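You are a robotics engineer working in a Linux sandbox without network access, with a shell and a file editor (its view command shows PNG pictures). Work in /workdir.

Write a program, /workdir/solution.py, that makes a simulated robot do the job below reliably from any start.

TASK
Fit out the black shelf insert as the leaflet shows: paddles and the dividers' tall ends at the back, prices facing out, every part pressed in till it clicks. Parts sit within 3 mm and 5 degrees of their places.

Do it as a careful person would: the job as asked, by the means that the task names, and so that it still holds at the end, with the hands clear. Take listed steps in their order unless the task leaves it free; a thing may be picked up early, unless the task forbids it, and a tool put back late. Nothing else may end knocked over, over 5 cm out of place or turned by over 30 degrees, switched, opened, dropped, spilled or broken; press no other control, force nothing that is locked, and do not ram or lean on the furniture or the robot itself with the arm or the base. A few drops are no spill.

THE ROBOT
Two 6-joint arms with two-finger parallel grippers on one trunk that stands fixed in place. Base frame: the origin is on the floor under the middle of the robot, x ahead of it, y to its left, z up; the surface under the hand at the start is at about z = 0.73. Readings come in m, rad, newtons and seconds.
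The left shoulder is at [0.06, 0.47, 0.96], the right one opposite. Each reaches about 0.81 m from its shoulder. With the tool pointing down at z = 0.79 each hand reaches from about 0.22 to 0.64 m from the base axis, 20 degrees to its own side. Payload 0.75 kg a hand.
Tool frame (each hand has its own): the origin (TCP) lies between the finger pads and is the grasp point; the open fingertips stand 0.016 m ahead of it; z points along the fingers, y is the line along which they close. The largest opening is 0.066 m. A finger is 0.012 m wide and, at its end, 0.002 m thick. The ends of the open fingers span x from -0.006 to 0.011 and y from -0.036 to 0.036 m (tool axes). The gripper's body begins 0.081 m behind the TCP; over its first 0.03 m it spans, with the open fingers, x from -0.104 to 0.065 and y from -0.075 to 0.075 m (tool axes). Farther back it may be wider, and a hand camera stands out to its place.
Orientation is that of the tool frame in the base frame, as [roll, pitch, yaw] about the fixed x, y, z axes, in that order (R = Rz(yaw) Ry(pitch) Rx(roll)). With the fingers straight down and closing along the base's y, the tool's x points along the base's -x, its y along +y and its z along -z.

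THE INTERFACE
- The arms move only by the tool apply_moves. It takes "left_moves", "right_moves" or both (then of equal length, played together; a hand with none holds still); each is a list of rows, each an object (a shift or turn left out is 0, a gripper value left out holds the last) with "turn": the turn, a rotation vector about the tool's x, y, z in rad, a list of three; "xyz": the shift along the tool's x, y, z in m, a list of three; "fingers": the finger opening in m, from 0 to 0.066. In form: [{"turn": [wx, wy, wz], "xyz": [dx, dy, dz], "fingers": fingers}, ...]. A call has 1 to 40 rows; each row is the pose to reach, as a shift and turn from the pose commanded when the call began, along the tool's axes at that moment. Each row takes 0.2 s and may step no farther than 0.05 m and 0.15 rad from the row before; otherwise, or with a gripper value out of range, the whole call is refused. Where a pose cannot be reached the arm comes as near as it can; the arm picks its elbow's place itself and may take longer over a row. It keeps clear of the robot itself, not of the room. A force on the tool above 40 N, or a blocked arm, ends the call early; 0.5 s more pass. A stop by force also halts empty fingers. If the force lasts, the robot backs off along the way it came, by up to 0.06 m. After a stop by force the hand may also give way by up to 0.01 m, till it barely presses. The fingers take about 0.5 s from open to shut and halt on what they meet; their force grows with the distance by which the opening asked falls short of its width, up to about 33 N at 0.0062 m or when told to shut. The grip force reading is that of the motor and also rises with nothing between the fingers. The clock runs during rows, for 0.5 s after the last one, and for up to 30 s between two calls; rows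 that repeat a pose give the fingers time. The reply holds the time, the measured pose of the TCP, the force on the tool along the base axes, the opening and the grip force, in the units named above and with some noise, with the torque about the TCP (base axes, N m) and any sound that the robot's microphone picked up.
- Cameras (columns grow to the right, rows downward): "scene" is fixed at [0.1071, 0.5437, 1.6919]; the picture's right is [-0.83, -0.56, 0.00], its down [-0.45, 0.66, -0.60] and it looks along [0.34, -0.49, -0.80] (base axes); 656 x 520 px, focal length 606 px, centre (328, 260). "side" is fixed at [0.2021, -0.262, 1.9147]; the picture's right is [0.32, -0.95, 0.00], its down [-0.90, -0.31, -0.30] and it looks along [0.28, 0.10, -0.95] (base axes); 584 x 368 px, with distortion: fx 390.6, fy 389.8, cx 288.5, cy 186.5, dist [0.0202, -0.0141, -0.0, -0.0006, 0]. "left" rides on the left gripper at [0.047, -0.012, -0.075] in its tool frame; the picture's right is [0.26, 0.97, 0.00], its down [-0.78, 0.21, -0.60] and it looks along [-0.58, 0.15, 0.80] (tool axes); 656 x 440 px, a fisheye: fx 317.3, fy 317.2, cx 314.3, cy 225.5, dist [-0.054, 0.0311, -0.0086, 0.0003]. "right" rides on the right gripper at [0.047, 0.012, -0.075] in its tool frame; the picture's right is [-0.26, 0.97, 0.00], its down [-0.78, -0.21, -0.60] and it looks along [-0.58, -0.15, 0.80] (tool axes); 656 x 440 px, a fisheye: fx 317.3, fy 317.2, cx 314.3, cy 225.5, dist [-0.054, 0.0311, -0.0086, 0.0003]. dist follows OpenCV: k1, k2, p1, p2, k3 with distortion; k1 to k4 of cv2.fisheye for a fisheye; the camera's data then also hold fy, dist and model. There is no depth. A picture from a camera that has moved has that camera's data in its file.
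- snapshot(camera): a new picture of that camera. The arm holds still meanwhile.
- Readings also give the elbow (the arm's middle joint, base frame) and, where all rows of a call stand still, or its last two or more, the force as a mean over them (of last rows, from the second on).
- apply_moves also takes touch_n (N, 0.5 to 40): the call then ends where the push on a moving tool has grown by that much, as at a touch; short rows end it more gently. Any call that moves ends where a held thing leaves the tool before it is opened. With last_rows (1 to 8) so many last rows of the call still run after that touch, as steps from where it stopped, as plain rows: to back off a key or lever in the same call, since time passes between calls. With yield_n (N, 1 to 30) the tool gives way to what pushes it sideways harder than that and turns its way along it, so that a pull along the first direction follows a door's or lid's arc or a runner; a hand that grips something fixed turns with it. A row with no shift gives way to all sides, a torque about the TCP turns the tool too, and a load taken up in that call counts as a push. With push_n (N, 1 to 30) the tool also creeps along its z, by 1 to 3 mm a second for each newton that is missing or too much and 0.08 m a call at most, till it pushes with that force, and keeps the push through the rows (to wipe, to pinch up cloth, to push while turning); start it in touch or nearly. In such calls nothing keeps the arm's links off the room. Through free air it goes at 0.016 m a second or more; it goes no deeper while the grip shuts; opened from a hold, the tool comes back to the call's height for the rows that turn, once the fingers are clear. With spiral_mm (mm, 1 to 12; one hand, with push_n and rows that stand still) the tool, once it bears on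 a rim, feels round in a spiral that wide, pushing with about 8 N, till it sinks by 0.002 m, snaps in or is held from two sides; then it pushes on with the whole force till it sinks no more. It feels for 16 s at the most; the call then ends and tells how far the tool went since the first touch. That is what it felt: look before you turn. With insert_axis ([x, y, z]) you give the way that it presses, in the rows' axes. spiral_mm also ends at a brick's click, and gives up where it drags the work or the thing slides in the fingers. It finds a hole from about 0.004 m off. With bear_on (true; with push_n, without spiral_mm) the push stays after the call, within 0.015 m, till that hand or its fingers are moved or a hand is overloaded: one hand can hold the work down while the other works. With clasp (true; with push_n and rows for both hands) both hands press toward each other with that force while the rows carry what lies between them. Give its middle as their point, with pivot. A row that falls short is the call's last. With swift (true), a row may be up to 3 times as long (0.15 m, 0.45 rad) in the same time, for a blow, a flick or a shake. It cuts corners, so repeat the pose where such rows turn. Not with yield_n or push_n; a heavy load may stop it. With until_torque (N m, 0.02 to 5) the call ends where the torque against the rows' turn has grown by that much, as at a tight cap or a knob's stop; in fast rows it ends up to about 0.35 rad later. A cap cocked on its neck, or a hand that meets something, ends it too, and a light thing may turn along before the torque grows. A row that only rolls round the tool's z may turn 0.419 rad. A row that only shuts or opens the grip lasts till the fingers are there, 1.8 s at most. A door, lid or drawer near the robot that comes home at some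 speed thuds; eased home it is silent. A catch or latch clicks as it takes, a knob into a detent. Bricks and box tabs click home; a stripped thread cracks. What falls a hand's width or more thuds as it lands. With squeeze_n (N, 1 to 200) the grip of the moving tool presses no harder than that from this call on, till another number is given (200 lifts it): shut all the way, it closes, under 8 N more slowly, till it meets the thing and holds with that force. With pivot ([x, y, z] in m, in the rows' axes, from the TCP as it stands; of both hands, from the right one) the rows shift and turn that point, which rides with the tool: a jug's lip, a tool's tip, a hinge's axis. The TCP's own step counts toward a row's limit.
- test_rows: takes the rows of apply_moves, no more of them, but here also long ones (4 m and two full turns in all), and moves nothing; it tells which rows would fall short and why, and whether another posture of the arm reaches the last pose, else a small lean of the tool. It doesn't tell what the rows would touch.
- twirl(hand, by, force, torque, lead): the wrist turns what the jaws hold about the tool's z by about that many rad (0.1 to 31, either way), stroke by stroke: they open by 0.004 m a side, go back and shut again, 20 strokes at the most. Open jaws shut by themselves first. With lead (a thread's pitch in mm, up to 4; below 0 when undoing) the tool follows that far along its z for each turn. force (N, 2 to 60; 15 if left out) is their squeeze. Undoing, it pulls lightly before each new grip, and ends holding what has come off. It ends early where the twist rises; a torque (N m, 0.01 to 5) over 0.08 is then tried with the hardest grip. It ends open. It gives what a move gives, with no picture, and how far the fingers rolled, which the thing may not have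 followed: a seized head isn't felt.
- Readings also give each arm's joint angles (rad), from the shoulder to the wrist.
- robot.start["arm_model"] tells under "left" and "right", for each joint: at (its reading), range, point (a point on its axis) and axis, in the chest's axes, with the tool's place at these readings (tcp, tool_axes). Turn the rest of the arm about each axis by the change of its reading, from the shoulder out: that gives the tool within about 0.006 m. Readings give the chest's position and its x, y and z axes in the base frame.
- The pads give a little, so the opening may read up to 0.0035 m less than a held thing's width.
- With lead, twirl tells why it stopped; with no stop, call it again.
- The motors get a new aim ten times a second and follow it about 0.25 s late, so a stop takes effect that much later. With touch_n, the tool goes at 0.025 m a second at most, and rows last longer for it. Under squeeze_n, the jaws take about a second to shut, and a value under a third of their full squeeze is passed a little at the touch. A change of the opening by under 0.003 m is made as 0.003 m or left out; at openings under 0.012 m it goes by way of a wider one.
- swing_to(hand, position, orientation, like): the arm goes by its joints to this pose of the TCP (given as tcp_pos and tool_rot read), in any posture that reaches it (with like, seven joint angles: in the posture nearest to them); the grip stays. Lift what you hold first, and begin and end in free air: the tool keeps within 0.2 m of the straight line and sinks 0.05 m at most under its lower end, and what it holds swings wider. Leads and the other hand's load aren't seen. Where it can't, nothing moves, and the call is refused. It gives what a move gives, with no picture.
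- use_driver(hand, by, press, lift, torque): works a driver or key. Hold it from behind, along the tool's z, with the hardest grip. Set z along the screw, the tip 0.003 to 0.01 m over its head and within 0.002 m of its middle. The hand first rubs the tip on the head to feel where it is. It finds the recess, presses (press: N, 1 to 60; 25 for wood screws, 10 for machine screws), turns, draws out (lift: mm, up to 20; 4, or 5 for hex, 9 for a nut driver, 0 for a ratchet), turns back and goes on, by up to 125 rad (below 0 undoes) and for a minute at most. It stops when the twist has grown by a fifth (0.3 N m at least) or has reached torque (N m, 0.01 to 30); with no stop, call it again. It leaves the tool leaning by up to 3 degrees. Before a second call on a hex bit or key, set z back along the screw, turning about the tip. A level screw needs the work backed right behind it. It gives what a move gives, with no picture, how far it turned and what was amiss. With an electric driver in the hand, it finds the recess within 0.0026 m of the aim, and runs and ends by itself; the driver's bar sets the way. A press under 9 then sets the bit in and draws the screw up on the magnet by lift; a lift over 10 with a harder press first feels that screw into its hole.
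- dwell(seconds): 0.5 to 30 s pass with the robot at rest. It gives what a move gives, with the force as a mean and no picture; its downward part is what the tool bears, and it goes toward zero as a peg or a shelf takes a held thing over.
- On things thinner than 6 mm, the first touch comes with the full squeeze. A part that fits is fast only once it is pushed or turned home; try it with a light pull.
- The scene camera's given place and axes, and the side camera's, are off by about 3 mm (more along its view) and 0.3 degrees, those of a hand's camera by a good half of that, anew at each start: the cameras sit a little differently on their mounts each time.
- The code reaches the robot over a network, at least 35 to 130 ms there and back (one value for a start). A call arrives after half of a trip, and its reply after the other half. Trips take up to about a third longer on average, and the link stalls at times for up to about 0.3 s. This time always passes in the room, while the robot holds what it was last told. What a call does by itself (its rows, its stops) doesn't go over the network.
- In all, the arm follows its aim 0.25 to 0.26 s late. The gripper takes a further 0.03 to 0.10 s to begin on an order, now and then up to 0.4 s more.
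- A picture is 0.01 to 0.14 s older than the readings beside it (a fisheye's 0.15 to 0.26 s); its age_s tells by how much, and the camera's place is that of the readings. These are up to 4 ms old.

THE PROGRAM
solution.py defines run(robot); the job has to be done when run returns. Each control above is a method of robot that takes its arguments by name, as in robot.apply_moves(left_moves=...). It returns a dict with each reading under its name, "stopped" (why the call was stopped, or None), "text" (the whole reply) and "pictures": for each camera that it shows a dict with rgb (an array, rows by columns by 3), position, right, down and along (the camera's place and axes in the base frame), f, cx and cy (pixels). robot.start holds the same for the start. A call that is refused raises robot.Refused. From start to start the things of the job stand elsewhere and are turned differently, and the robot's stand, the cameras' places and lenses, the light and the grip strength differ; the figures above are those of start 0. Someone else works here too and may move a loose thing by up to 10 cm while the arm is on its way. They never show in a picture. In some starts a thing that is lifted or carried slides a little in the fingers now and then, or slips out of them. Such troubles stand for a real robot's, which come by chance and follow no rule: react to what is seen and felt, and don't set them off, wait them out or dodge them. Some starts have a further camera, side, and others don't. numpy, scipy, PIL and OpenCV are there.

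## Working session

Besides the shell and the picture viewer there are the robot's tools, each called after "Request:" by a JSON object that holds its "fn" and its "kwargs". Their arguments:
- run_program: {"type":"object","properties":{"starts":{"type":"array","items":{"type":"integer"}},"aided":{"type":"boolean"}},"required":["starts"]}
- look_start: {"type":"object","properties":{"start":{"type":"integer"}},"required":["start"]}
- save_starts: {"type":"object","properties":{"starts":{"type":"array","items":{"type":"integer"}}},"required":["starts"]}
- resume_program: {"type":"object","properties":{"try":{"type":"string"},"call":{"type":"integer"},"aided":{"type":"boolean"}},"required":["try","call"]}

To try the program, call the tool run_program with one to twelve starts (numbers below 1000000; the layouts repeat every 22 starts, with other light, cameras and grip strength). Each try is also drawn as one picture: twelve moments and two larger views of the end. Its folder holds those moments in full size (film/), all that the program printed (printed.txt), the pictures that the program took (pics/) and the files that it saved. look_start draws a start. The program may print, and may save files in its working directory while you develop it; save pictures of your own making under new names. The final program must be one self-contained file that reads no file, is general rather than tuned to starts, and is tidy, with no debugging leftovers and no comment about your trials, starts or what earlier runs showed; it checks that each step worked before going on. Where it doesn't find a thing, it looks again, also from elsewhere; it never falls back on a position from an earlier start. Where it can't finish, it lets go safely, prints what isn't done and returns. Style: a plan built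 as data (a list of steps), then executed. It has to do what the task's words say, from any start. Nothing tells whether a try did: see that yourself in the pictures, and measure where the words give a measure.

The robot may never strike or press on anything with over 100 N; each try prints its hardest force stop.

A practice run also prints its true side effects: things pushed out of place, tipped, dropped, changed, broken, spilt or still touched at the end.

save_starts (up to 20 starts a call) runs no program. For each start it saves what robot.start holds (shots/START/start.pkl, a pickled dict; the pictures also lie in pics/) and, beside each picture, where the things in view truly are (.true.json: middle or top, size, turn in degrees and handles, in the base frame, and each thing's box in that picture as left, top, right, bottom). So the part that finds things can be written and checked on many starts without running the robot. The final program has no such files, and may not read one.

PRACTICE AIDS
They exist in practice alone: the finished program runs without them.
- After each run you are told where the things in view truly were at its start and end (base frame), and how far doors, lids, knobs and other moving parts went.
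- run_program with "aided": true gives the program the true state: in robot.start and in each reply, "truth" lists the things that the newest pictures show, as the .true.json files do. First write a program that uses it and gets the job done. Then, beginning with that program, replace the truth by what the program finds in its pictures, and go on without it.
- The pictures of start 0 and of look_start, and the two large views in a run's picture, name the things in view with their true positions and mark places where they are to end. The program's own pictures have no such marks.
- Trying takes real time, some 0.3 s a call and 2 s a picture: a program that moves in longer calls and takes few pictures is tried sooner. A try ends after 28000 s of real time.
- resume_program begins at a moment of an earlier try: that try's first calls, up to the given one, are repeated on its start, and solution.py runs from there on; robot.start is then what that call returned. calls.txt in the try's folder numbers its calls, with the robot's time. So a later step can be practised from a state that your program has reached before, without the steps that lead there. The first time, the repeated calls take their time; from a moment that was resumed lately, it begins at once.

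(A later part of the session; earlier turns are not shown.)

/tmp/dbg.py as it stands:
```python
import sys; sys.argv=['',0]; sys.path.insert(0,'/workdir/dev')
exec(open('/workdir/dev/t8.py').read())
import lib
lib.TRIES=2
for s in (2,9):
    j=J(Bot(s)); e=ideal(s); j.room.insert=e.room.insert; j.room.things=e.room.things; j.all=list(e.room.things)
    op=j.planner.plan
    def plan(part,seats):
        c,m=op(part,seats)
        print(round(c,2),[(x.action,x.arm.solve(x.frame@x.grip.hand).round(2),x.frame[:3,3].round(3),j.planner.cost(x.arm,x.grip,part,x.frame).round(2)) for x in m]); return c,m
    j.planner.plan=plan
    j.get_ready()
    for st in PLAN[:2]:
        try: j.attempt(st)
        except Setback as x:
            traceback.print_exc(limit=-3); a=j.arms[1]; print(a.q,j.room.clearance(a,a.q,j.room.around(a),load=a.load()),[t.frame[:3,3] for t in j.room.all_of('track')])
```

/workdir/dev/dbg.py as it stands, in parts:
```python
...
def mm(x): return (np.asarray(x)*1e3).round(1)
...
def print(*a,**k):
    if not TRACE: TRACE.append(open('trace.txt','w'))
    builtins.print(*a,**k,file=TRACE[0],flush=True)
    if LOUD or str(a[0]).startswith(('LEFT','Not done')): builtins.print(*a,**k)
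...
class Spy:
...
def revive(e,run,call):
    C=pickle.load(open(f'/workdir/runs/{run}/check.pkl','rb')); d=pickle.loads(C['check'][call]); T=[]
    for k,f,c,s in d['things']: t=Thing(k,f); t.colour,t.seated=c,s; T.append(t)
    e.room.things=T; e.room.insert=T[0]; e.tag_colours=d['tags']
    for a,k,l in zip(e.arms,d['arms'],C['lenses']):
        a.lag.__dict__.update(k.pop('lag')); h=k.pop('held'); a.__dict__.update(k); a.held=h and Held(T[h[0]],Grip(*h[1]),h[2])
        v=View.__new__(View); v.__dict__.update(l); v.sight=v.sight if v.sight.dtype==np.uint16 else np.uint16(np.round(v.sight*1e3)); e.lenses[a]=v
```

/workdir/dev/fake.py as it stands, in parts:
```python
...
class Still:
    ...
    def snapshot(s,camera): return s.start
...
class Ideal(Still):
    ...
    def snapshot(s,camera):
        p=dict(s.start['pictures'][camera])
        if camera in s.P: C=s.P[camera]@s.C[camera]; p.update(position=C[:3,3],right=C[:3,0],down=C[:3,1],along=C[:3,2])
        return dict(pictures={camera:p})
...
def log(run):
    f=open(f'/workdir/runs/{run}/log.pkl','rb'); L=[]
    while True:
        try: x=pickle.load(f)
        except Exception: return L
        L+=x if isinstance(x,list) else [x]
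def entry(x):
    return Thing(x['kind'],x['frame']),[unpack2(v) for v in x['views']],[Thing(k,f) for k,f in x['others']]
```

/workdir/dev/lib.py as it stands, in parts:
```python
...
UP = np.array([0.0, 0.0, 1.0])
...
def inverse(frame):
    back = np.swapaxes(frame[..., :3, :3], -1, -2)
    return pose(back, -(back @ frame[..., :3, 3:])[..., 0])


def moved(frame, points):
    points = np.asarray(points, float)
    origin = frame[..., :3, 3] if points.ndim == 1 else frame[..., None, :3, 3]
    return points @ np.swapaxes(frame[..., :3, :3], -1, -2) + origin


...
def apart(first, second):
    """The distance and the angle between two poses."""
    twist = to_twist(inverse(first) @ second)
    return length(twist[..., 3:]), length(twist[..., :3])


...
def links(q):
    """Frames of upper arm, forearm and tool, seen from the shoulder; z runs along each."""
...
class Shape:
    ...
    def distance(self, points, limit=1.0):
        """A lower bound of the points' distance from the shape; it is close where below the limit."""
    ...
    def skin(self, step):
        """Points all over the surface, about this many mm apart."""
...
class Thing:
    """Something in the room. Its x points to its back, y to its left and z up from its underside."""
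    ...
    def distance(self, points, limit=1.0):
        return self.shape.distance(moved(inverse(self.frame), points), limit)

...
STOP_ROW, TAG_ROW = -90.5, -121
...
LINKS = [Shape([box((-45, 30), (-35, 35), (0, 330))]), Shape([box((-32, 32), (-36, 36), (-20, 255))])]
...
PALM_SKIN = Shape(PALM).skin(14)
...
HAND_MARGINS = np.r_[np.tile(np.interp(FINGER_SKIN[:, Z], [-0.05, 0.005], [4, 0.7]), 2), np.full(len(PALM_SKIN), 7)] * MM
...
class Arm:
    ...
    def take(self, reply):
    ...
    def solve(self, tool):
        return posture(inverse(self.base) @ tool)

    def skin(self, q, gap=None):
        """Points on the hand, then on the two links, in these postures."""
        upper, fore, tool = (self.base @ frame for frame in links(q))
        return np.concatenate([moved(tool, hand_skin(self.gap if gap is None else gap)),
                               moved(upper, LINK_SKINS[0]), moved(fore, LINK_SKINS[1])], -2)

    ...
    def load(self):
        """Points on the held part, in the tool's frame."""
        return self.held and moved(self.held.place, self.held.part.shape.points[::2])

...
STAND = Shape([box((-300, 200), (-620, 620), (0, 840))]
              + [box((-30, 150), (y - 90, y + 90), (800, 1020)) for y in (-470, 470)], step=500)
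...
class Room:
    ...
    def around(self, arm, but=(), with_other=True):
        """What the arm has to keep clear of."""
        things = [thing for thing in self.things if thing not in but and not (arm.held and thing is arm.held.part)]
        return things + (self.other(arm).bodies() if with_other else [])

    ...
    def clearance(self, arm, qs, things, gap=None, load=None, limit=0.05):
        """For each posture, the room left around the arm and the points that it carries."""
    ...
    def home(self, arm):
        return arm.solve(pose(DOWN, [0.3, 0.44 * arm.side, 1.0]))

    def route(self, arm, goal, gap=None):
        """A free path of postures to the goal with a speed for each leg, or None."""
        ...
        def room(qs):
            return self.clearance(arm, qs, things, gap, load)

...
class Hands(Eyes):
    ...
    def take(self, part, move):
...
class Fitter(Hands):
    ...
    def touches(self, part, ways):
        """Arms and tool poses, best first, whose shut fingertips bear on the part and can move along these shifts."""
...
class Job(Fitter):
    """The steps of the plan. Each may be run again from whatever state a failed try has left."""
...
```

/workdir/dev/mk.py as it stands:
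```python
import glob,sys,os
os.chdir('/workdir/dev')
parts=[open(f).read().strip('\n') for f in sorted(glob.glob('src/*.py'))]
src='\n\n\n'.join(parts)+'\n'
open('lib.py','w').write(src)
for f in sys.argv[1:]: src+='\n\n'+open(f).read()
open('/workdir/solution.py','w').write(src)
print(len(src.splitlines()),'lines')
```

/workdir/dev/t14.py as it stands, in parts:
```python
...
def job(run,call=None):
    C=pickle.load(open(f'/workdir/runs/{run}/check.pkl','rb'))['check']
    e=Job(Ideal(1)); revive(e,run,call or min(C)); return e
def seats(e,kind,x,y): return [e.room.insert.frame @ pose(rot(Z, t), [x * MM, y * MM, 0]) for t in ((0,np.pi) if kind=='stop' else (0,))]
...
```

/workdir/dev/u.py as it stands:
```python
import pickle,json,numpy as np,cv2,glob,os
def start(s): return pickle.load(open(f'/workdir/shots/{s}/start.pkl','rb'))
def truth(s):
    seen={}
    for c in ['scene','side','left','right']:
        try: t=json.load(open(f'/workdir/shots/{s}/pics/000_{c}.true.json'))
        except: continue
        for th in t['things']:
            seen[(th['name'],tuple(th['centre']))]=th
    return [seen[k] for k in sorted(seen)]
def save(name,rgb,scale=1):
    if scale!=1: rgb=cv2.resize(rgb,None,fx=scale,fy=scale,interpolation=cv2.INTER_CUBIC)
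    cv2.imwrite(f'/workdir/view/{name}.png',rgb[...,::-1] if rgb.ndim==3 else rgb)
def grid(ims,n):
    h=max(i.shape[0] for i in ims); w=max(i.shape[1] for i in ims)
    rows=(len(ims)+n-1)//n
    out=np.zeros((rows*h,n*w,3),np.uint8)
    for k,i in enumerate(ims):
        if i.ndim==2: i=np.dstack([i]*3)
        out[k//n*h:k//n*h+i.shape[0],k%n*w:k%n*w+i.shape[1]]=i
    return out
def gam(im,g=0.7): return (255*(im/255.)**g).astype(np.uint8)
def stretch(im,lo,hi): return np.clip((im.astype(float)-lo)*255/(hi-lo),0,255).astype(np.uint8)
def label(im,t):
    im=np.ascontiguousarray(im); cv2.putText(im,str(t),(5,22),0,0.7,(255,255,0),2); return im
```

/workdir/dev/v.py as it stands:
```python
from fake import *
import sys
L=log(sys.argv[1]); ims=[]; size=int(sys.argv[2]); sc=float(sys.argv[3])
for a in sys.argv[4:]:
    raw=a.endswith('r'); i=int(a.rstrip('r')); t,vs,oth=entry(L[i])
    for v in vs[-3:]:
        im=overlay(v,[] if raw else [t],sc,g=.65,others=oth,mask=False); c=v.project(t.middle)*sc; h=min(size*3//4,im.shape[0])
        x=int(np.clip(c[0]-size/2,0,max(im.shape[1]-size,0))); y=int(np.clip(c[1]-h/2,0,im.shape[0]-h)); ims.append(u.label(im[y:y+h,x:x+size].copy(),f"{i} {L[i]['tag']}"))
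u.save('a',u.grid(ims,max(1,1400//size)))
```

View /workdir/runs/021_start65/film.png

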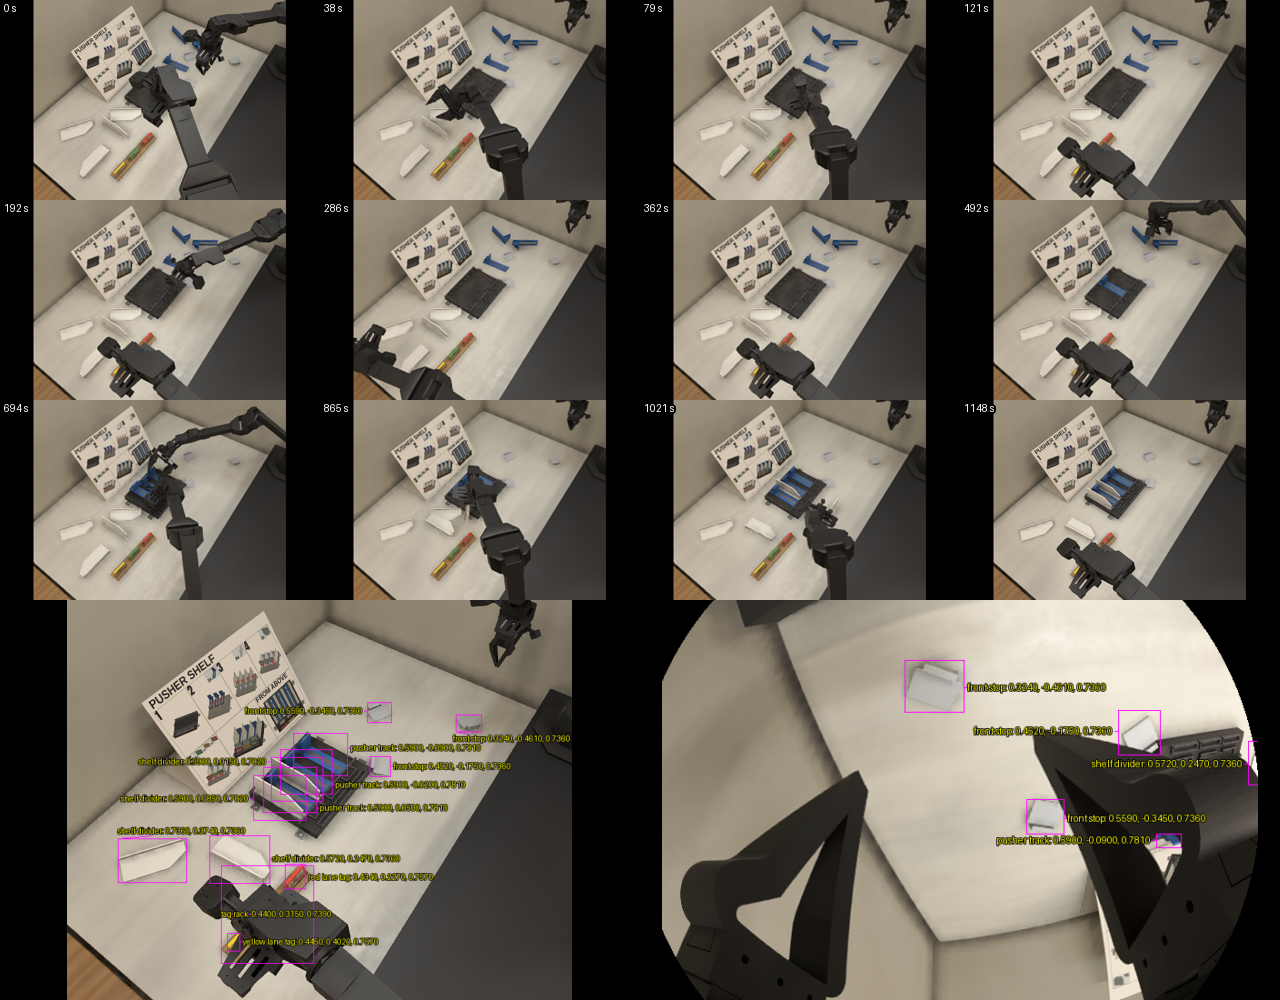

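```bash
cd /workdir/dev; sed -n 1,12p ../runs/021_start65/trace.txt | cut -c1-420; echo; sed -n 246,277p ../runs/021_start63/trace.txt | cut -c1-200; sed -n 1,10p ../runs/021_start63/trace.txt | cut -c1-300
```

```text
(np.float32(1.4434936), array([[ 1.   ,  0.   ,  0.   ,  0.589],
       [ 0.   ,  1.   ,  0.   , -0.022],
       [ 0.   ,  0.   ,  1.   ,  0.752],
       [ 0.   ,  0.   ,  0.   ,  1.   ]]))
insert 0.79; insert 0.7; insert 0.75; insert 0.76; insert 0.66; insert 0.71; insert 0.69; insert 0.72; insert 0.7; insert 0.75; insert 0.76; insert 0.81; insert 0.62; insert 0.59; insert 0.8; insert 0.74; [0.4 0.9 0.3 0.5 0.2 0.5 1.  0.4 1.  0.5 0.3 0.4 1.1 0.4 0.3 0.5] [array([-8.,  1.,  2., 30.,  4.,  1.]), array([ -2.,   1.,   0.,  17.,   0., -14.])] [ 0.589 -0.018  0.752] 0.0014343591609774706
leaflet (np.float64(0.8744079016004609), 1629) [ 0.001 -0.008 -0.007  0.73  -0.036  0.731]
rack [(0.59, 0.75, True), (0.58, 0.75, False), (0.44, 0.62, False), (0.42, 0.61, False), (0.41, 0.6, False), (0.43, 0.57, False), (0.39, 0.52, False), (0.39, 0.48, False)]
track [(0.52, 0.87, True), (0.54, 0.84, True), (0.51, 0.8, True), (0.37, 0.58, False), (0.41, 0.53, False), (0.33, 0.6, False), (0.37, 0.55, False), (0.35, 0.54, False), (0.34, 0.53, False), (0.33, 0.49, False), (0.37, 0.41, False), (0.33, 0.44, False)]
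divider [(0.55, 0.87, True), (0.53, 0.82, True), (0.46, 0.83, False), (0.49, 0.73, True), (0.49, 0.7, True), (0.43, 0.73, False), (0.38, 0.78, False), (0.44, 0.65, False), (0.41, 0.66, False), (0.44, 0.62, False), (0.41, 0.64, False), (0.43, 0.49, False)]
stop [(0.37, 0.59, True), (0.31, 0.57, True), (0.28, 0.57, True), (0.3, 0.54, False), (0.26, 0.55, False), (0.26, 0.38, False), (0.29, 0.35, False), (0.26, 0.37, False), (0.21, 0.41, False), (0.24, 0.36, False), (0.24, 0.35, False), (0.21, 0.37, False)]
  #0 stock lea(0.806,-0.037,0.863 t0) rac(0.439,0.316,0.738 t0) redtag(0.433,0.229,0.757 t0) greentag(0.439,0.317,0.757 t0) yellowtag(0.444,0.404,0.757 t0) tra(0.588,-0.241,0.758 t0) tra(0.691,-0.474,0.749 t91) tra(0.519,-0.462,0.749 t91) div(0.735,0.375,0.735 t97) div(0.571,0.438,0.735 t98) div(0.603,0.179,0.736 t98) div(0.730,0.378,0.739 t90) sto(0.560,-0.343,0.735 t98) sto(0.450,-0.174,0.738 t90) sto(0.324,-0.460,
redness [ 1.05  0.3  -0.98]

== stop 0 2.3 R58. call 607 t 1659.8 cpu 265
- take call 607 t 1659.8 cpu 265
  #96 refit stop [ 0.9  7.   2.1 -1.4  0.4 -0.3] [0.71]
  #97 refit stop [-0.7  3.8 -0.4 -0.7  0.   0.1] [0.71 0.75]
Setback: the stop lies otherwise than planned
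== stop 0 3.1 R58. call 616 t 1693.0 cpu 270
- take call 616 t 1693.0 cpu 270
  #98 refit stop [ 2.9  5.6  0.8 -1.2  0.7 -0.6] [0.67]
  #99 refit stop [ 1.6  1.8 -1.9 -0.9 -0.2 -0.1] [0.67 0.69]
 close r gap 66.0 F [-1.6 -0.9 -2. ] err [-0.4  0.1  0.1] [-4.8 -2.1  1.2]
 shut r gap 56.8 F [10.7  2.7 -0.1] err [-0.4  0.3  0. ] [-3.2 -4.   4.5]
  #100 held stop [-1.5 10.8  2.6 -1.3 -0.  -0.1] [0.8]
- fit call 625 t 1722.0 cpu 272
   > 626 apply_moves ['stops so far: 1, the hardest at 55 N', 'stopped in row 34 (right hand): the force on the tool passed its limit at 55 N (the readings are from after the stop); the commanded pose
Setback: the right arm was stopped: stopped in row 34 (right hand): the force on the tool passed its limit at 55 N (the readings are from after the stop); the commanded pose is now the measured one
== stop 0 1.6 . call 629 t 1734.5 cpu 273
- fit call 629 t 1734.5 cpu 273
  #101 held stop [-4.  -1.6 -7.5  0.2  0.   0.5] [0.72 0.81]
  #102 held stop [-3.6 -4.5  2.1  0.3 -0.1 -0.2] [0.73 0.79]
  hover [ 0.5 11.2] [-0.3 -0.5 11.1]
  lowered [0.4 1.3] [0.1 0.4 1.2]
  #103 held stop [ 1.  -4.   2.3  0.2 -0.1  0.5] [0.78 0.69]
  down 0.5 1.6
  #104 seat stop [ 6.9 -4.6  3.1 -0.1  0.2 -0.6] [0.69 0.7 ]
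  #105 seat stop [  3.1 -23.5   5.1  -3.   -1.3  -0.7] [0.17]
Setback: the stop is not where it was
stop [(0.11, 0.21, False), (0.1, 0.13, False)]
  #106 stock lea(0.807,0.008,0.861 t0) rac(0.391,0.311,0.737 t0) redtag(0.387,0.223,0.756 t0) greentag(0.391,0.311,0.755 t0) yellowtag(0.396,0.399,0.755 t0) sto(0.718,-0.284,0.735 t98)
stop [(0.12, 0.38, False), (0.12, 0.3, False), (0.12, 0.22, False), (0.13, 0.19, False), (0.11, 0.21, False), (0.12, 0.19, False), (0.12, 0.18, False), (0.12, 0.15, False), (0.12, 0.13, False)]
rack [(0.49, 0.62, True), (0.47, 0.63, False), (0.38, 0.56, False), (0.37, 0.56, False), (0.36, 0.52, False), (0.37, 0.5, False), (0.33, 0.45, False), (0.33, 0.42, False)]
stop [(0.21, 0.6, True), (0.18, 0.55, False), (0.12, 0.38, False), (0.15, 0.35, False), (0.14, 0.33, False), (0.11, 0.35, False), (0.12, 0.3, False), (0.12, 0.3, False), (0.12, 0.22, False), (0.13, 0.
  #107 stock lea(0.807,0.008,0.861 t0) rac(0.392,0.310,0.736 t0) redtag(0.386,0.223,0.755 t1) greentag(0.391,0.311,0.755 t0) yellowtag(0.396,0.398,0.755 t0) sto(0.718,-0.285,0.735 t97)
(np.float32(1.6726712), array([[ 1.   ,  0.   ,  0.   ,  0.589],
       [ 0.   ,  1.   ,  0.   , -0.018],
       [ 0.   ,  0.   ,  1.   ,  0.752],
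       [ 0.   ,  0.   ,  0.   ,  1.   ]]))
insert 0.72; insert 0.67; insert 0.73; insert 0.61; insert 0.78; insert 0.67; insert 0.53; insert 0.64; insert 0.2; insert 0.42; insert 0.27; insert 0.39; insert 0.28; insert 0.65; insert 0.73; insert 0.67; insert 0.7; insert 0.77; insert 0.69; insert 0.73; insert 0.74; [1.2 0.7 1.1 0.6 0.5 0.7 0.9 
leaflet (np.float64(0.7792529045715543), 1503) [ 0.    -0.01  -0.007  0.73   0.009  0.729]
rack [(0.45, 0.64, True), (0.43, 0.64, False), (0.34, 0.54, False), (0.34, 0.54, False), (0.34, 0.52, False), (0.34, 0.52, False), (0.31, 0.44, False), (0.31, 0.42, False)]
track [(0.55, 0.9, True), (0.47, 0.83, True), (0.49, 0.76, True), (0.36, 0.61, False), (0.37, 0.59, False), (0.39, 0.51, False), (0.35, 0.5, False), (0.34, 0.51, False), (0.35, 0.5, False), (0.34, 0.5, False), (0.31, 0.52, False), (0.34, 0.47, False)]
divider [(0.46, 0.7, True), (0.46, 0.68, True), (0.34, 0.67, True), (0.41, 0.57, False), (0.37, 0.61, True), (0.36, 0.58, False), (0.35, 0.55, False), (0.35, 0.53, False), (0.3, 0.55, False), (0.34, 0.51, False), (0.32, 0.48, False), (0.28, 0.52, False)]
stop [(0.34, 0.63, True), (0.3, 0.59, False), (0.31, 0.47, True), (0.17, 0.55, True), (0.27, 0.41, False), (0.3, 0.38, False), (0.16, 0.51, False), (0.24, 0.36, False), (0.21, 0.37, False), (0.21, 0.36, False), (0.26, 0.31, False), (0.2, 0.34, False)]
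```

```bash
cd /workdir/dev; OMP_NUM_THREADS=1 python3 v.py 021_start63 460 1.5 99 100 101 102 103 104 105 | tail -1; cat fake.py
```

```text
from lib import *
import u
class Still:
    """robot stub that only serves the start pictures"""
    class Refused(Exception): pass
    def __init__(s,n): s.start=u.start(n)
    def snapshot(s,camera): return s.start
    def swing_to(s,**k): return s.start
def overlay(view,things,scale=2,g=0.8,others=(),mask=True):
    rgb=u.gam(view.rgb,g)
    if mask: rgb=np.where((view.sight<1000)[...,None],(rgb*0.7+[0,0,60]).astype(np.uint8),rgb)
    im=cv2.resize(rgb,None,fx=scale,fy=scale,interpolation=cv2.INTER_CUBIC)
    for t in things:
        for p in view.edges(t,others,2000).pixels:
            x,y=np.round((p+0.5)*scale-0.5).astype(int); im[y:y+(2 if scale>1 else 1),x:x+(2 if scale>1 else 1)]=(255,0,0)
    return im
class Ideal(Still):
    """stub whose arms follow the rows exactly"""
    def __init__(s,n):
        s.start=u.start(n); s.calls=0; s.rows=0
        s.P={h:pose(Rotation.from_euler('xyz',s.start[h+'_tool_rot']).as_matrix(),s.start[h+'_tcp_pos']) for h in('left','right')}
        s.C={h:inverse(s.P[h])@picture_frame(s.start['pictures'][h]) for h in s.P}
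    def reply(s):
        r=dict(s.start,stopped=None)
        for h,P in s.P.items(): r[h+'_tcp_pos']=P[:3,3]; r[h+'_tool_rot']=Rotation.from_matrix(P[:3,:3]).as_euler('xyz')
        return r
    def swing_to(s,hand,position,orientation,like): s.P[hand]=pose(Rotation.from_euler('xyz',orientation).as_matrix(),position); return s.reply()
    def apply_moves(s,**k):
        for h in s.P:
            if h+'_moves' in k:
                F=np.array([np.eye(4)]+[from_twist(m['turn']+m['xyz']) for m in k[h+'_moves']]); d,a=apart(F[:-1],F[1:]); assert d.max()<.05 and a.max()<.15,(d,a)
                s.P[h]=s.P[h]@F[-1]; s.calls+=1; s.rows+=len(F)
        return s.reply()
    def snapshot(s,camera):
        p=dict(s.start['pictures'][camera])
        if camera in s.P: C=s.P[camera]@s.C[camera]; p.update(position=C[:3,3],right=C[:3,0],down=C[:3,1],along=C[:3,2])
        return dict(pictures={camera:p})
import pickle,glob,time
np.set_printoptions(precision=3,suppress=True,linewidth=200)
def unpack(d):
    v=View.__new__(View); v.__dict__.update(d); v.sight=v.sight if v.sight.dtype==np.uint16 else np.uint16(np.round(v.sight*1e3)); return v
def load(s,run='011'):
    d=pickle.load(open(f'/workdir/runs/{run}_start{s}/log.pkl','rb')); e=Eyes(Ideal(s))
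    for a,k,l in zip(e.arms,d['arms'],d['lenses']): a.__dict__.update(k); e.lenses[a]=unpack(l)
    e.room.insert=Thing('insert',d['insert']); e.room.things=[e.room.insert]
    return e,{k:list(map(unpack,d[k])) for k in('cal','fixed','survey')}
def crop(view,things,size=300,others=(),scale=2,mask=False):
    im=overlay(view,things,scale,others=others,mask=mask); c=view.project(things[0].middle)*scale
    x=int(np.clip(c[0]-size/2,0,im.shape[1]-size)); y=int(np.clip(c[1]-size/2,0,im.shape[0]-size)); return im[y:y+size,x:x+size].copy()
NAME={'pusher track':'track','shelf divider':'divider','front stop':'stop','tag rack':'rack'}
def compare(s,things):
    tr=[t for t in u.truth(s)]
    for t in things:
        c=min(tr,key=lambda k:length(np.array(k['centre'])-t.middle)); tilt=np.degrees(np.arccos(t.frame[2,2]))
        print(' ',t.kind,NAME.get(c['name'],c['name']),((t.middle-c['centre'])*1e3).round(1),round(tilt),c['tilt'],getattr(t,'share',0),t.colour or '')
def seat(ins,x,y,turn=0): return ins.frame@pose(rot(Z,turn),[x*MM,y*MM,0])
def true_things(tr,rng=None,table=.73):
    out=[]
    for c in tr:
        k=NAME.get(c['name'],'tag' if 'lane tag' in c['name'] else None)
        if not k: continue
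        r=RESTS[k][0 if c['tilt']<45 else 1+(rng.integers(2) if rng else 0)]
        y=-r[:3,Y]; 
        if abs(y[2])>.5: yaw=(c['yaw']+90)*DEG-np.arctan2(r[1,0],r[0,0])
        else: yaw=c['yaw']*DEG-np.arctan2(y[1],y[0])
        t=Thing(k,pose(rot(Z,yaw),c['centre'][:2]+[table+(.008 if k=='tag' else 0)])@r)
        if k=='tag': t.colour=c['name'].split()[0]
        out.append(t)
    return out
def ideal(s,seed=0):
    e=Eyes(Ideal(s)); room=e.room; room.insert=Thing('insert',shift([.591,-.02,.752]))
    room.things=[room.insert,Thing('brackets',room.insert.frame),Thing('leaflet',shift([.735,-.02,.73]))]+true_things(u.truth(s),np.random.default_rng(s+seed))
    return e
def unpack2(d):
    d=dict(d); d['rgb']=cv2.imdecode(d.pop('jpg'),cv2.IMREAD_UNCHANGED); d['sight']=cv2.imdecode(d.pop('sight16'),cv2.IMREAD_UNCHANGED).astype(np.float32)/1e4 if 'sight16' in d else cv2.imdecode(d.pop('sightmm'),cv2.IMREAD_UNCHANGED)
    return unpack(d)
def log(run):
    f=open(f'/workdir/runs/{run}/log.pkl','rb'); L=[]
    while True:
        try: x=pickle.load(f)
        except Exception: return L
        L+=x if isinstance(x,list) else [x]
def entry(x):
    return Thing(x['kind'],x['frame']),[unpack2(v) for v in x['views']],[Thing(k,f) for k,f in x['others']]
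```

View /workdir/view/a.png

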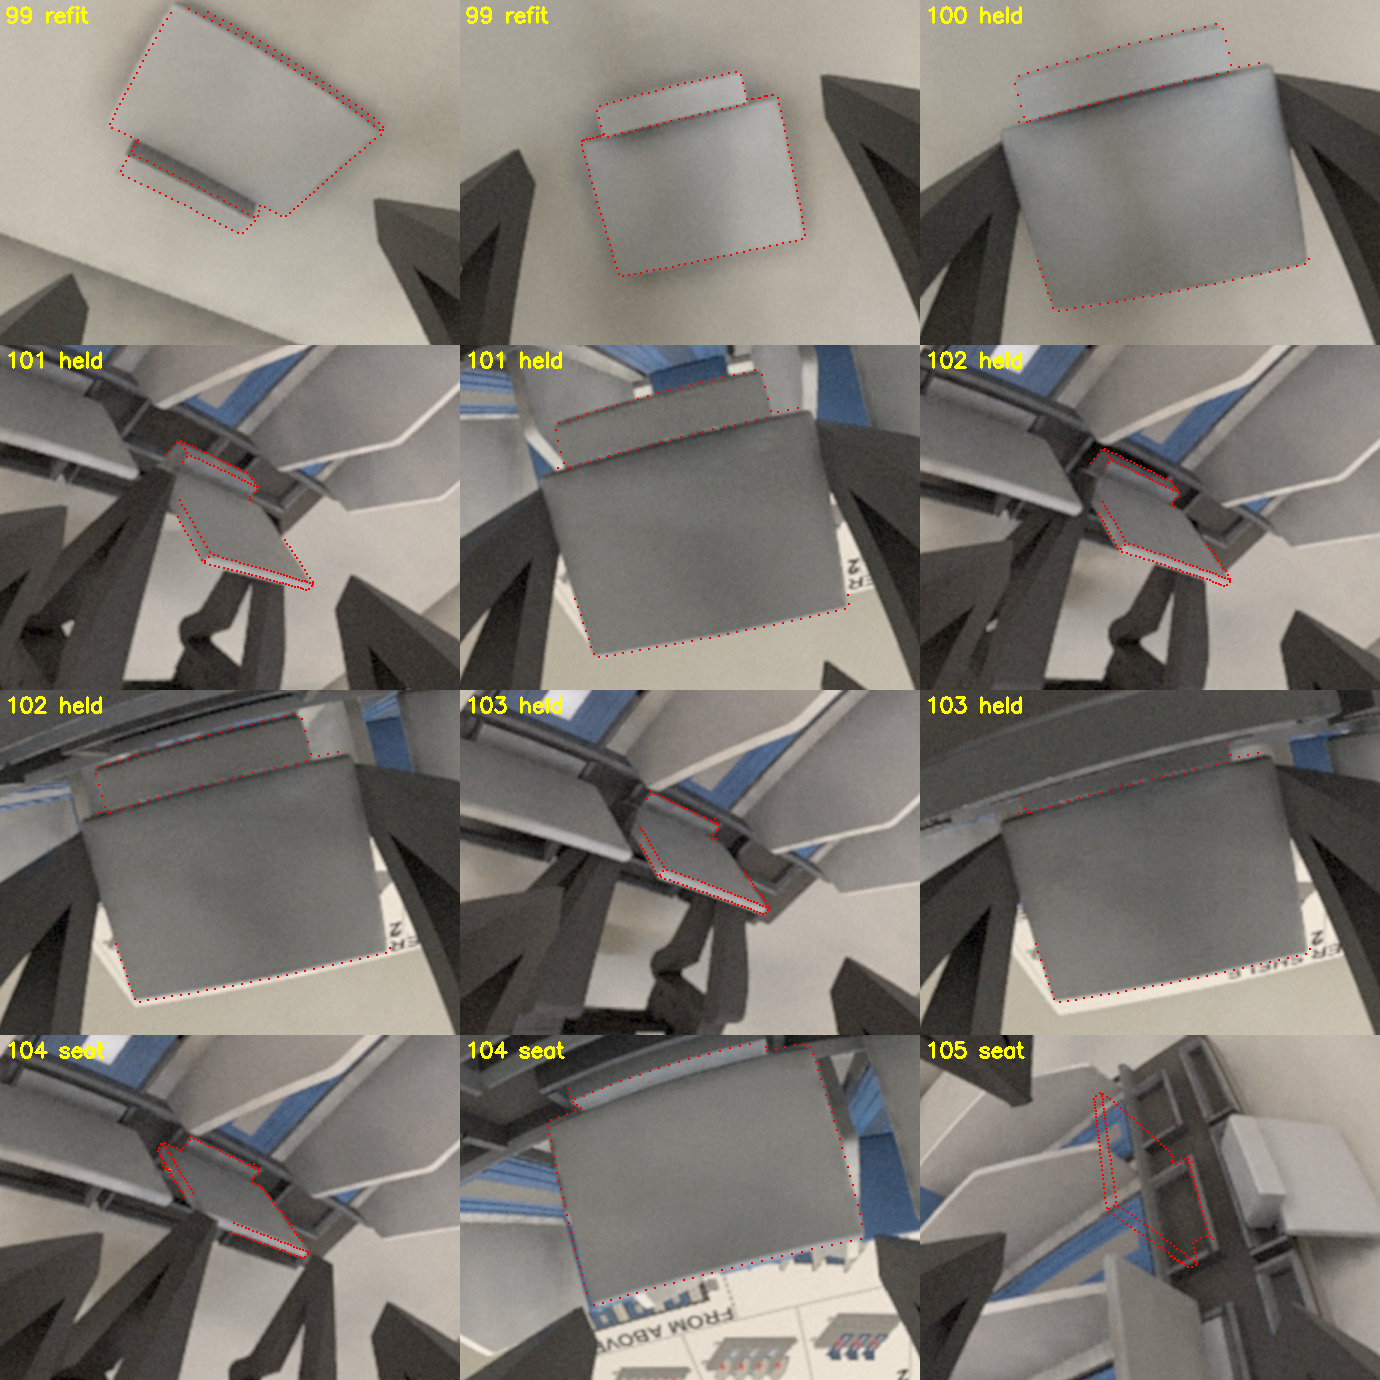

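```bash
cd /workdir/dev; python3 - <<'E'
from fake import *
L=log('021_start63')
for i in range(99,107): print(i,L[i]['tag'],L[i]['call'])
E
sed -n 622,665p ../runs/021_start63/calls.txt | cut -c1-200; ls ../runs/021_start63 ../runs/021_start63/film
```

```text
99 refit 620
100 held 625
101 held 634
102 held 638
103 held 641
104 seat 645
105 seat 650
106 stock 676
622 1717.9 s apply_moves
623 1719.1 s apply_moves
624 1722.0 s apply_moves
625 1722.1 s snapshot
626 1729.7 s apply_moves
627 1730.7 s apply_moves
628 1733.7 s apply_moves
629 1734.5 s swing_to
630 1741.2 s apply_moves
631 1741.3 s snapshot
632 1750.0 s apply_moves
633 1750.0 s snapshot
634 1750.2 s snapshot
635 1752.8 s apply_moves
636 1755.0 s apply_moves
637 1755.0 s snapshot
638 1755.2 s snapshot
639 1758.2 s apply_moves
640 1758.3 s snapshot
641 1758.4 s snapshot
642 1760.2 s apply_moves
643 1762.9 s apply_moves
644 1763.0 s snapshot
645 1763.2 s snapshot
646 1771.0 s apply_moves
647 1780.2 s apply_moves
648 1781.0 s apply_moves
649 1786.7 s apply_moves
650 1786.8 s snapshot
651 1792.0 s apply_moves
652 1797.8 s apply_moves
653 1801.7 s apply_moves
654 1801.8 s snapshot
655 1811.5 s apply_moves
656 1811.5 s snapshot
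657 1818.3 s apply_moves
658 1818.4 s snapshot
659 1823.1 s apply_moves
660 1823.2 s snapshot
661 1829.0 s apply_moves
662 1829.1 s snapshot
663 1833.8 s apply_moves
664 1837.6 s apply_moves
665 1837.6 s snapshot
../runs/021_start63:
calls.txt
check.pkl
film
film.png
log.pkl
pics
printed.txt
solution.py
trace.txt

../runs/021_start63/film:
00_0s.png
01_93s.png
02_166s.png
03_372s.png
04_718s.png
05_1136s.png
06_1373s.png
07_1865s.png
08_2467s.png
09_2813s.png
10_2967s.png
11_3131s.png
```

```bash
cd /workdir/dev; cat > t19.py <<'E'
from t14 import *
run='021_start63'; L=log(run); e=job(run,629); t,vs,oth=entry(L[104]); l,r=e.arms
part=r.held.part; part.frame=t.frame; r.held=None
for a,v in zip(e.arms,vs):
    a.reading=a.solve(v.frame@inverse(a.camera))-a.offset; a.gap=.066; print(a.name,a.q,a.tool()[:3].round(3).tolist())
    print(' clearance to stop',mm(e.room.clearance(a,a.q,[part])),mm(e.room.clearance(a,a.q,[part],0.0)),'all',mm(e.room.clearance(a,a.q,e.room.around(a))))
seat=seats(e,'stop',STOP_ROW,0); seat=min(seat,key=lambda s:apart(s,part.frame)[1]); part.frame=seat
for arm,tool in itertools.islice(e.touches(part,[0.03*UP,0.002*UP]),3): print(arm.name,tool[:3].round(3).tolist(),arm.solve(tool))
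t5,v5,_=entry(L[105]); print([ (a.name,a.solve(v5[0].frame@inverse(a.camera))) for a in e.arms])
for k in range(6):
    way=e.room.route(r,e.room.home(r)); qs=way[0]
    print(len(qs),mm(e.room.clearance(r,qs,[part]))[:12],way[1][:6],mm(r.tool(qs[:5])[:,:3,3]-r.tool()[:3,3]).tolist())
E
OMP_NUM_THREADS=1 python3 t19.py; ls ../runs/021_start63/pics | wc -l;  ls ../runs/021_start63/pics | tail -5
```

```text
left [-0.593  0.861  0.997 -0.639  1.063  2.39 ] [[0.904, 0.422, -0.068, 0.506], [0.307, -0.751, -0.585, 0.048], [-0.298, 0.507, -0.809, 0.864]]
 clearance to stop [43.] [43.] all [28.]
right [ 1.084  0.977  1.266 -1.553  0.936  2.148] [[-0.379, -0.021, 0.925, 0.487], [0.005, 1.0, 0.025, -0.011], [-0.925, 0.014, -0.379, 0.817]]
 clearance to stop [2.9] [-1.2] all [2.9]
right [[0.766, -0.587, 0.261, 0.49], [-0.643, -0.7, 0.312, -0.013], [0.0, -0.407, -0.914, 0.817]] [ 0.812  0.876  1.062  0.036  0.787 -1.652]
right [[0.766, -0.618, 0.177, 0.491], [-0.643, -0.736, 0.211, -0.011], [0.0, -0.276, -0.961, 0.818]] [ 0.815  0.994  0.795  0.019  1.075 -1.636]
right [[-0.643, 0.7, 0.312, 0.495], [0.766, 0.587, 0.261, -0.018], [0.0, 0.407, -0.914, 0.817]] [ 0.826  0.877  1.06  -0.071  0.791  1.738]
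[('left', array([-0.582,  0.726,  1.718, -1.916,  0.628,  0.271])), ('right', array([1.097,   nan,   nan,   nan,   nan,   nan]))]
98 [ 3.   6.9 10.8 14.7 18.5 22.3 26.  29.7 33.4 37.  40.6 43. ] [0.04  0.04  0.04  0.049 0.066 0.067] [[3.7, -5.9, 4.3], [7.3, -11.9, 8.6], [10.7, -17.9, 12.9], [14.0, -24.0, 17.1], [17.2, -30.1, 21.2]]
100 [ 1.1  3.   4.7  6.3  7.9  9.5 11.1 12.7 14.3 15.9 17.5 19.1] [0.04 0.04 0.04 0.04 0.04 0.04] [[2.7, -5.9, 2.9], [5.3, -11.8, 5.8], [7.8, -17.7, 8.6], [10.1, -23.7, 11.4], [12.3, -29.6, 14.1]]
99 [ 3.3  7.6 11.8 16.  20.2 24.4 28.5 32.6 36.6 40.6 43.  43. ] [0.04  0.04  0.04  0.053 0.064 0.061] [[3.9, -5.7, 4.5], [7.6, -11.4, 8.9], [11.2, -17.2, 13.4], [14.7, -23.0, 17.7], [18.1, -28.9, 22.1]]
100 [ 2.3  5.5  8.7 12.  15.2 18.4 21.6 24.8 28.  31.1 34.3 37.4] [0.04  0.04  0.04  0.04  0.054 0.068] [[3.2, -4.5, 4.0], [6.4, -9.2, 7.9], [9.5, -13.8, 11.8], [12.5, -18.5, 15.7], [15.4, -23.3, 19.6]]
100 [ 3.1  7.5 11.5 15.4 19.3 23.1 26.9 30.6 34.3 38.  41.6 43. ] [0.04  0.04  0.04  0.052 0.065 0.06 ] [[4.5, -6.3, 4.6], [8.9, -12.7, 9.2], [13.1, -19.2, 13.8], [17.2, -25.7, 18.4], [21.2, -32.3, 22.8]]
102 [ 2.   4.6  7.1  9.7 12.2 14.6 17.4 19.8 22.2 24.5 26.7 28.9] [0.04  0.04  0.04  0.04  0.044 0.055] [[3.7, -7.0, 3.0], [7.3, -14.0, 6.0], [10.7, -21.1, 9.0], [14.0, -28.2, 11.9], [17.1, -35.4, 14.8]]
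908
994_left.png
997_left.json
997_left.png
999_left.json
999_left.png
```

```bash
cd /workdir/dev; cat > t20.py <<'E'
from t14 import *
run='021_start63'; L=log(run); e=job(run,629); l,r=e.arms; part=r.held.part
print('after recover',r.q,r.tool()[:3].round(3).tolist())
def near(a,q):
    sk=a.skin(q); tool=a.tool(q); loc=moved(inverse(tool),sk); k=sk[:,2].argmin(); print(' table',mm(sk[k,2]-e.room.table),mm(loc[k]),sk[k])
    for o in e.room.around(a)+[Thing('stand',np.eye(4),STAND)]:
        d=o.distance(sk); k=d.argmin()
        if d[k]<.04: print(' ',o.kind,o.middle,mm(d[k]),mm(loc[k]),sk[k])
    palm = moved(inverse(a.base @ links(q)[1]), sk[:len(HAND_MARGINS)][-len(PALM_SKIN):]); print(' palm-forearm',mm(LINKS[1].distance(palm).min()))
near(r,r.q)
t,vs,_=entry(L[100]); q0=r.solve(vs[0].frame@inverse(r.camera)); print('start',q0); near(r,q0)
for i in (101,102,103):
    t,vs,_=entry(L[i]); q=r.solve(vs[1].frame@inverse(r.camera)); print(i,q,r.tool(q)[:3,3]); near(r,q)
E
OMP_NUM_THREADS=1 python3 t20.py; head -c 1500 ../runs/021_start63/printed.txt; cat ../runs/019_start26/trace.txt | head -30; ls x*.py; cat x6.py 2>/dev/null
```

```text
after recover [ 0.812  0.839  1.412 -1.243  1.075  1.23 ] [[-0.676, -0.016, 0.737, 0.549], [-0.491, 0.755, -0.434, -0.2], [-0.55, -0.655, -0.518, 0.825]]
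 table 62.5 [10.9 32.6 12.1] [ 0.55  -0.186  0.792]
  insert [ 0.564 -0.009  0.744] 35.0 [ 15.8  43.9 -12.2] [ 0.529 -0.169  0.794]
  divider [ 0.59  -0.114  0.781] 21.6 [-23.4  51.6 -35.2] [ 0.538 -0.134  0.823]
  stand [-0.05  0.    0.51] -79.7 [ 392.2 -260.8 -298.5] [ 0.068 -0.46   0.935]
 palm-forearm 8.8
start [ 0.166  0.843  1.287 -0.543  1.251 -1.002]
 table 41.9 [-3.5 28.4 16. ] [ 0.526 -0.49   0.771]
  stand [-0.05  0.    0.51] -75.6 [ 126.4  477.1 -100.1] [ 0.074 -0.467  0.935]
 palm-forearm 4.0
101 [ 1.087  1.008  1.246 -1.566  0.947  2.156] [ 0.487 -0.01   0.808]
 table 44.3 [ 65. -24. -71.] [ 0.397 -0.036  0.774]
  insert [ 0.564 -0.009  0.744] 33.2 [ 10.  -28.4  16. ] [ 0.499 -0.038  0.793]
  track [ 0.589 -0.079  0.78 ] 35.2 [ 10.  -28.4  16. ] [ 0.499 -0.038  0.793]
  track [0.586 0.061 0.78 ] 35.4 [10.  28.4 16. ] [0.497 0.019 0.793]
  divider [0.587 0.026 0.781] 17.6 [10.  28.4 16. ] [0.497 0.019 0.793]
  stop [0.496 0.06  0.777] 4.2 [-0.3 36.3  4.5] [0.49  0.026 0.807]
  track [ 0.588 -0.009  0.78 ] 35.2 [ 10.  -28.4  16. ] [ 0.499 -0.038  0.793]
  divider [ 0.588 -0.044  0.781] 17.4 [ 10.  -28.4  16. ] [ 0.499 -0.038  0.793]
  stand [-0.05  0.    0.51] -82.1 [  43.  -442.3 -450.8] [ 0.062 -0.462  0.933]
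 palm-forearm 8.2
102 [ 1.085  1.05   1.236 -1.591  0.939  2.197] [ 0.487 -0.011  0.787]
 table 24.0 [ 65. -24. -71.] [ 0.397 -0.037  0.753]
  insert [ 0.564 -0.009  0.744] 13.4 [ 10.  -28.4  16. ] [ 0.498 -0.039  0.772]
  brackets [ 0.568 -0.009  0.732] 37.4 [ 10.  -28.4  16. ] [ 0.498 -0.039  0.772]
  track [ 0.589 -0.079  0.78 ] 18.7 [ 10.9 -32.6  12.1] [ 0.494 -0.044  0.772]
  track [0.586 0.061 0.78 ] 19.1 [10.9 32.6 12.1] [0.493 0.022 0.773]
  divider [0.587 0.026 0.781] 10.1 [-3.5 28.4 16. ] [0.502 0.018 0.785]
  stop [0.496 0.06  0.777] 5.2 [-8.8 36.4  2.4] [0.491 0.025 0.795]
  track [ 0.588 -0.009  0.78 ] 14.7 [ 10.  -28.4  16. ] [ 0.498 -0.039  0.772]
  divider [ 0.588 -0.044  0.781] 9.7 [ -3.5 -28.4  16. ] [ 0.503 -0.039  0.784]
  stand [-0.05  0.    0.51] -83.1 [  26.  -439.6 -460.7] [ 0.061 -0.463  0.933]
 palm-forearm 8.1
103 [ 1.086  1.077  1.22  -1.6    0.941  2.214] [ 0.487 -0.011  0.778]
 table 14.1 [ 65. -24. -71.] [ 0.397 -0.037  0.743]
  insert [ 0.564 -0.009  0.744] 4.0 [ 10.  -28.4  16. ] [ 0.499 -0.039  0.762]
  brackets [ 0.568 -0.009  0.732] 27.8 [ 10.  -28.4  16. ] [ 0.499 -0.039  0.762]
  track [ 0.589 -0.079  0.78 ] 17.2 [  6.8 -32.9  11.7] [ 0.496 -0.044  0.767]
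  track [0.586 0.061 0.78 ] 17.5 [ 6.8 32.9 11.7] [0.494 0.022 0.767]
  divider [0.587 0.026 0.781] 9.6 [-3.5 28.4 16. ] [0.502 0.018 0.775]
  stop [0.496 0.06  0.777] 4.9 [-8.8 36.4  2.4] [0.491 0.026 0.785]
  track [ 0.588 -0.009  0.78 ] 12.1 [  4.  -28.4  16. ] [ 0.501 -0.039  0.768]
  divider [ 0.588 -0.044  0.781] 9.4 [ -3.5 -28.4  16. ] [ 0.504 -0.039  0.775]
  stand [-0.05  0.    0.51] -83.8 [  14.8 -441.  -464.5] [ 0.061 -0.464  0.932]
 palm-forearm 7.9
LEFT ['fit the stop -70 mm left of the middle'] 3131.1 cpu 545 MB ['344'] calls 1144 setbacks 22
clock: 1902.5
left_tcp_pos: [0.2987, 0.4401, 1.0002]
left_tool_rot: [3.126, -0.002, 3.075]
left_ft_force: [1.1, -0.5, -0.7]
left_torque: [-0.05, -0.04, 0.01]
left_finger_gap: 0.0658
left_grasp_force: 0.1
left_joint angles: [0.138, -0.368, 0.0, 2.145, -0.016, 1.368, 0.073]
left_elbow: [0.0084, 0.477, 1.261]
right_tcp_pos: [0.5626, -0.1745, 0.8182]
right_tool_rot: [3.072, 0.6, -1.405]
right_ft_force: [13.4, 3.1, 0.4]
right_torque: [-0.12, 0.08, 0.12]
right_finger_gap: 0.0029
right_grasp_force: 32.9
right_joint angles: [0.335, 0.977, 0.0, 0.918, 0.632, 1.278, -1.621]
right_elbow: [0.3258, -0.377, 1.0781]
right joints allow a turn about the tool's z of: [4.538, -1.396]
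chest position: [0.0, 0.0, 0.9601]
chest axes: [[1.0, 0.0001, 0.0], [-0.0001, 1.0, 0.0], [0.0, 0.0, 1.0]]
stops so far: 1, the hardest at 40 N
stopped in row 12 (right hand): the force on the tool passed its limit at 40 N (the readings are from after the stop); the commanded pose is now the measured one
[ 0.348  0.978  0.913  0.597  1.273 -1.655] [[ 0.198 -0.968 -0.156  0.562]
 [-0.821 -0.251  0.512 -0.174]
 [-0.535  0.026 -0.845  0.814]
 [ 0.     0.     0.     1.   ]]
  divider [ 0.592 -0.125  0.783] 35.5 [-5.  -5.6 12.2] [ 0.564 -0.162  0.807]
  stop [ 0.554 -0.195  0.755] 14.4 [10.   1.4 16. ] [ 0.56  -0.174  0.796]
  stop [ 0.554 -0.195  0.755] 14.5 [10.  -1.5 16. ] [ 0.563 -0.174  0.796]
x1.py
x2.py
x3.py
x4.py
x5.py
x6.py
x7.py
def run(robot):
    robot=Spy(robot); e=Job(robot); rd=[a.reading for a in e.arms]; revive(e,'015_start16',410); a=e.arms[0]
    for b in e.arms: b.take(robot.start)
    a.aim=a.reading.copy(); q0=a.reading.copy(); show(a,'after stop'); print('rest aim - reading',mm(a.aim_for(a.q)-a.reading))
    a.play([a.aim]*3); show(a,'null'); print(mm(a.reading-q0))
    a.relax(); show(a,'relaxed'); print(mm(a.reading-q0))
    for i in range(2):
        T=shift(0.04*UP)@a.tool(); a.slide(T,free=False); show(a,'up',T); print(mm(a.reading-a.solve(T)+a.offset))
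    a.swing(a.solve(T)); show(a,'swung',T)
    T=shift(0.03*UP)@a.tool(); a.slide(T,free=False); show(a,'up',T); print(mm(a.reading-a.solve(T)+a.offset))
```

```bash
cd /workdir/dev; cat > x8.py <<'E'
def run(robot):
    robot=Spy(robot); e=Job(robot); revive(e,'021_start63',629); l,r=e.arms
    for b in e.arms: b.take(robot.start)
    print(robot.start['text']); print(r.q,r.tool())
    sk=np.vstack([r.skin(r.q),moved(r.tool(),r.load())]); loc=moved(inverse(r.tool()),sk)
    for o in e.room.around(r):
        d=o.distance(sk); k=d.argmin()
        if d[k]<.04: print(' ',o.kind,o.middle,mm(d[k]),mm(loc[k]),sk[k])
    for c in robot.start['pictures']: pass
    for c in ('scene','right'): robot.snapshot(camera=c)
E
python3 mk.py dbg.py x8.py
```

```text
2242 lines
```

Request:
{"fn": "resume_program", "kwargs": {"try": "021_start63", "call": 626}}

```text
start 63: the program ran to its end; ended at 1730 s after 2 calls; force stops 1, the hardest at 55 N; side effects: stop is still touched; divider is still touched; picture: runs/022_start63/film.png
truly, at the start (base frame, m): pusher track middle [0.56, -0.269, 0.759], turned -91.0 degrees; pusher track middle [0.347, -0.129, 0.75], turned 77.0 degrees; pusher track middle [0.7, -0.441, 0.75], turned 140.0 degrees; shelf divider middle [0.622, 0.15, 0.76], turned -89.0 degrees; shelf divider middle [0.624, 0.238, 0.736], turned -95.0 degrees; shelf divider middle [0.545, 0.312, 0.76], turned -92.0 degrees; shelf divider middle [0.577, 0.45, 0.736], turned 45.0 degrees; front stop middle [0.549, -0.5, 0.736], turned 170.0 degrees; front stop middle [0.714, -0.297, 0.736], turned 140.0 degrees; front stop middle [0.395, -0.366, 0.736], turned -33.0 degrees; red lane tag middle [0.394, 0.215, 0.757], turned -94.0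 degrees; yellow lane tag middle [0.406, 0.391, 0.757], turned -94.0 degrees; green lane tag middle [0.4, 0.303, 0.757], turned -94.0 degrees; tag rack middle [0.4, 0.303, 0.739], turned -94.0 degrees
truly, at the end (base frame, m): pusher track middle [0.59, -0.02, 0.781], turned -90.0 degrees; pusher track middle [0.59, -0.09, 0.781], turned -90.0 degrees; pusher track middle [0.59, 0.05, 0.781], turned -90.0 degrees; shelf divider middle [0.59, 0.015, 0.782], turned -90.0 degrees; shelf divider middle [0.59, -0.125, 0.782], turned -90.0 degrees; shelf divider middle [0.59, 0.085, 0.782], turned -90.0 degrees; shelf divider middle [0.59, -0.055, 0.782], turned -90.0 degrees; front stop middle [0.582, -0.206, 0.798], turned 89.0 degrees; front stop middle [0.714, -0.297, 0.736], turned 140.0 degrees; front stop middle [0.5, 0.05, 0.778], turned 90.0 degrees; red lane tag middle [0.394, 0.215, 0.757], turned -94.0 degrees; yellow lane tag middle [0.406, 0.391, 0.757], turned -94.0 degrees; green lane tag middle [0.4, 0.303, 0.757], turned -94.0 degrees; tag rack middle [0.4, 0.303, 0.739], turned -94.0 degrees; pusher shelf leaflet middle [0.828, -0.005, 0.863], turned -91.0 degrees
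truly, parts that move: red gift box right inner wall turns from 90 (shut) to 0 (open) degrees: 0 at the start, 0 to 0 on the way, 0 at the end
```

```bash
cd /workdir/dev; cat ../runs/022_start63/trace.txt | tail -22; ls ../runs/022_start63/pics
```

```text
right_tcp_pos: [0.5788, -0.1783, 0.8165]
right_tool_rot: [-2.105, 0.604, -2.375]
right_ft_force: [-6.8, -2.5, 4.4]
right_torque: [0.5, 0.13, 0.5]
right_finger_gap: 0.0568
right_grasp_force: 30.3
right_joint angles: [0.81, 0.963, 0.0, 1.26, -1.367, 1.1, 1.216]
right_elbow: [0.2529, -0.2668, 1.0831]
right joints allow a turn about the tool's z of: [1.745, -4.189]
chest position: [-0.0004, 0.0002, 0.9601]
chest axes: [[1.0, 0.0002, 0.0003], [-0.0002, 1.0, 0.0001], [-0.0003, -0.0001, 1.0]]
stops so far: 1, the hardest at 55 N
stopped in row 34 (right hand): the force on the tool passed its limit at 55 N (the readings are from after the stop); the commanded pose is now the measured one
[ 0.787  0.963  1.26  -1.246  1.074  1.204] [[-0.675 -0.003  0.738  0.574]
 [-0.485  0.756 -0.44  -0.194]
 [-0.556 -0.655 -0.511  0.8  ]
 [ 0.     0.     0.     1.   ]]
  insert [ 0.564 -0.009  0.744] 16.1 [ 26.3  51.7 -47.6] [ 0.521 -0.147  0.775]
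  brackets [ 0.568 -0.009  0.732] 35.2 [ 17.   47.9 -20. ] [ 0.548 -0.157  0.769]
  track [ 0.589 -0.079  0.78 ] 19.3 [ 18.  76. -72.] [ 0.508 -0.113  0.777]
  divider [ 0.59  -0.114  0.781] 0.4 [-27.   55.4 -55. ] [ 0.551 -0.115  0.806]
  divider [ 0.588 -0.044  0.781] 34.3 [ -22.   76. -110.] [ 0.507 -0.077  0.818]
685_scene.json
685_scene.png
686_right.json
686_right.png
```

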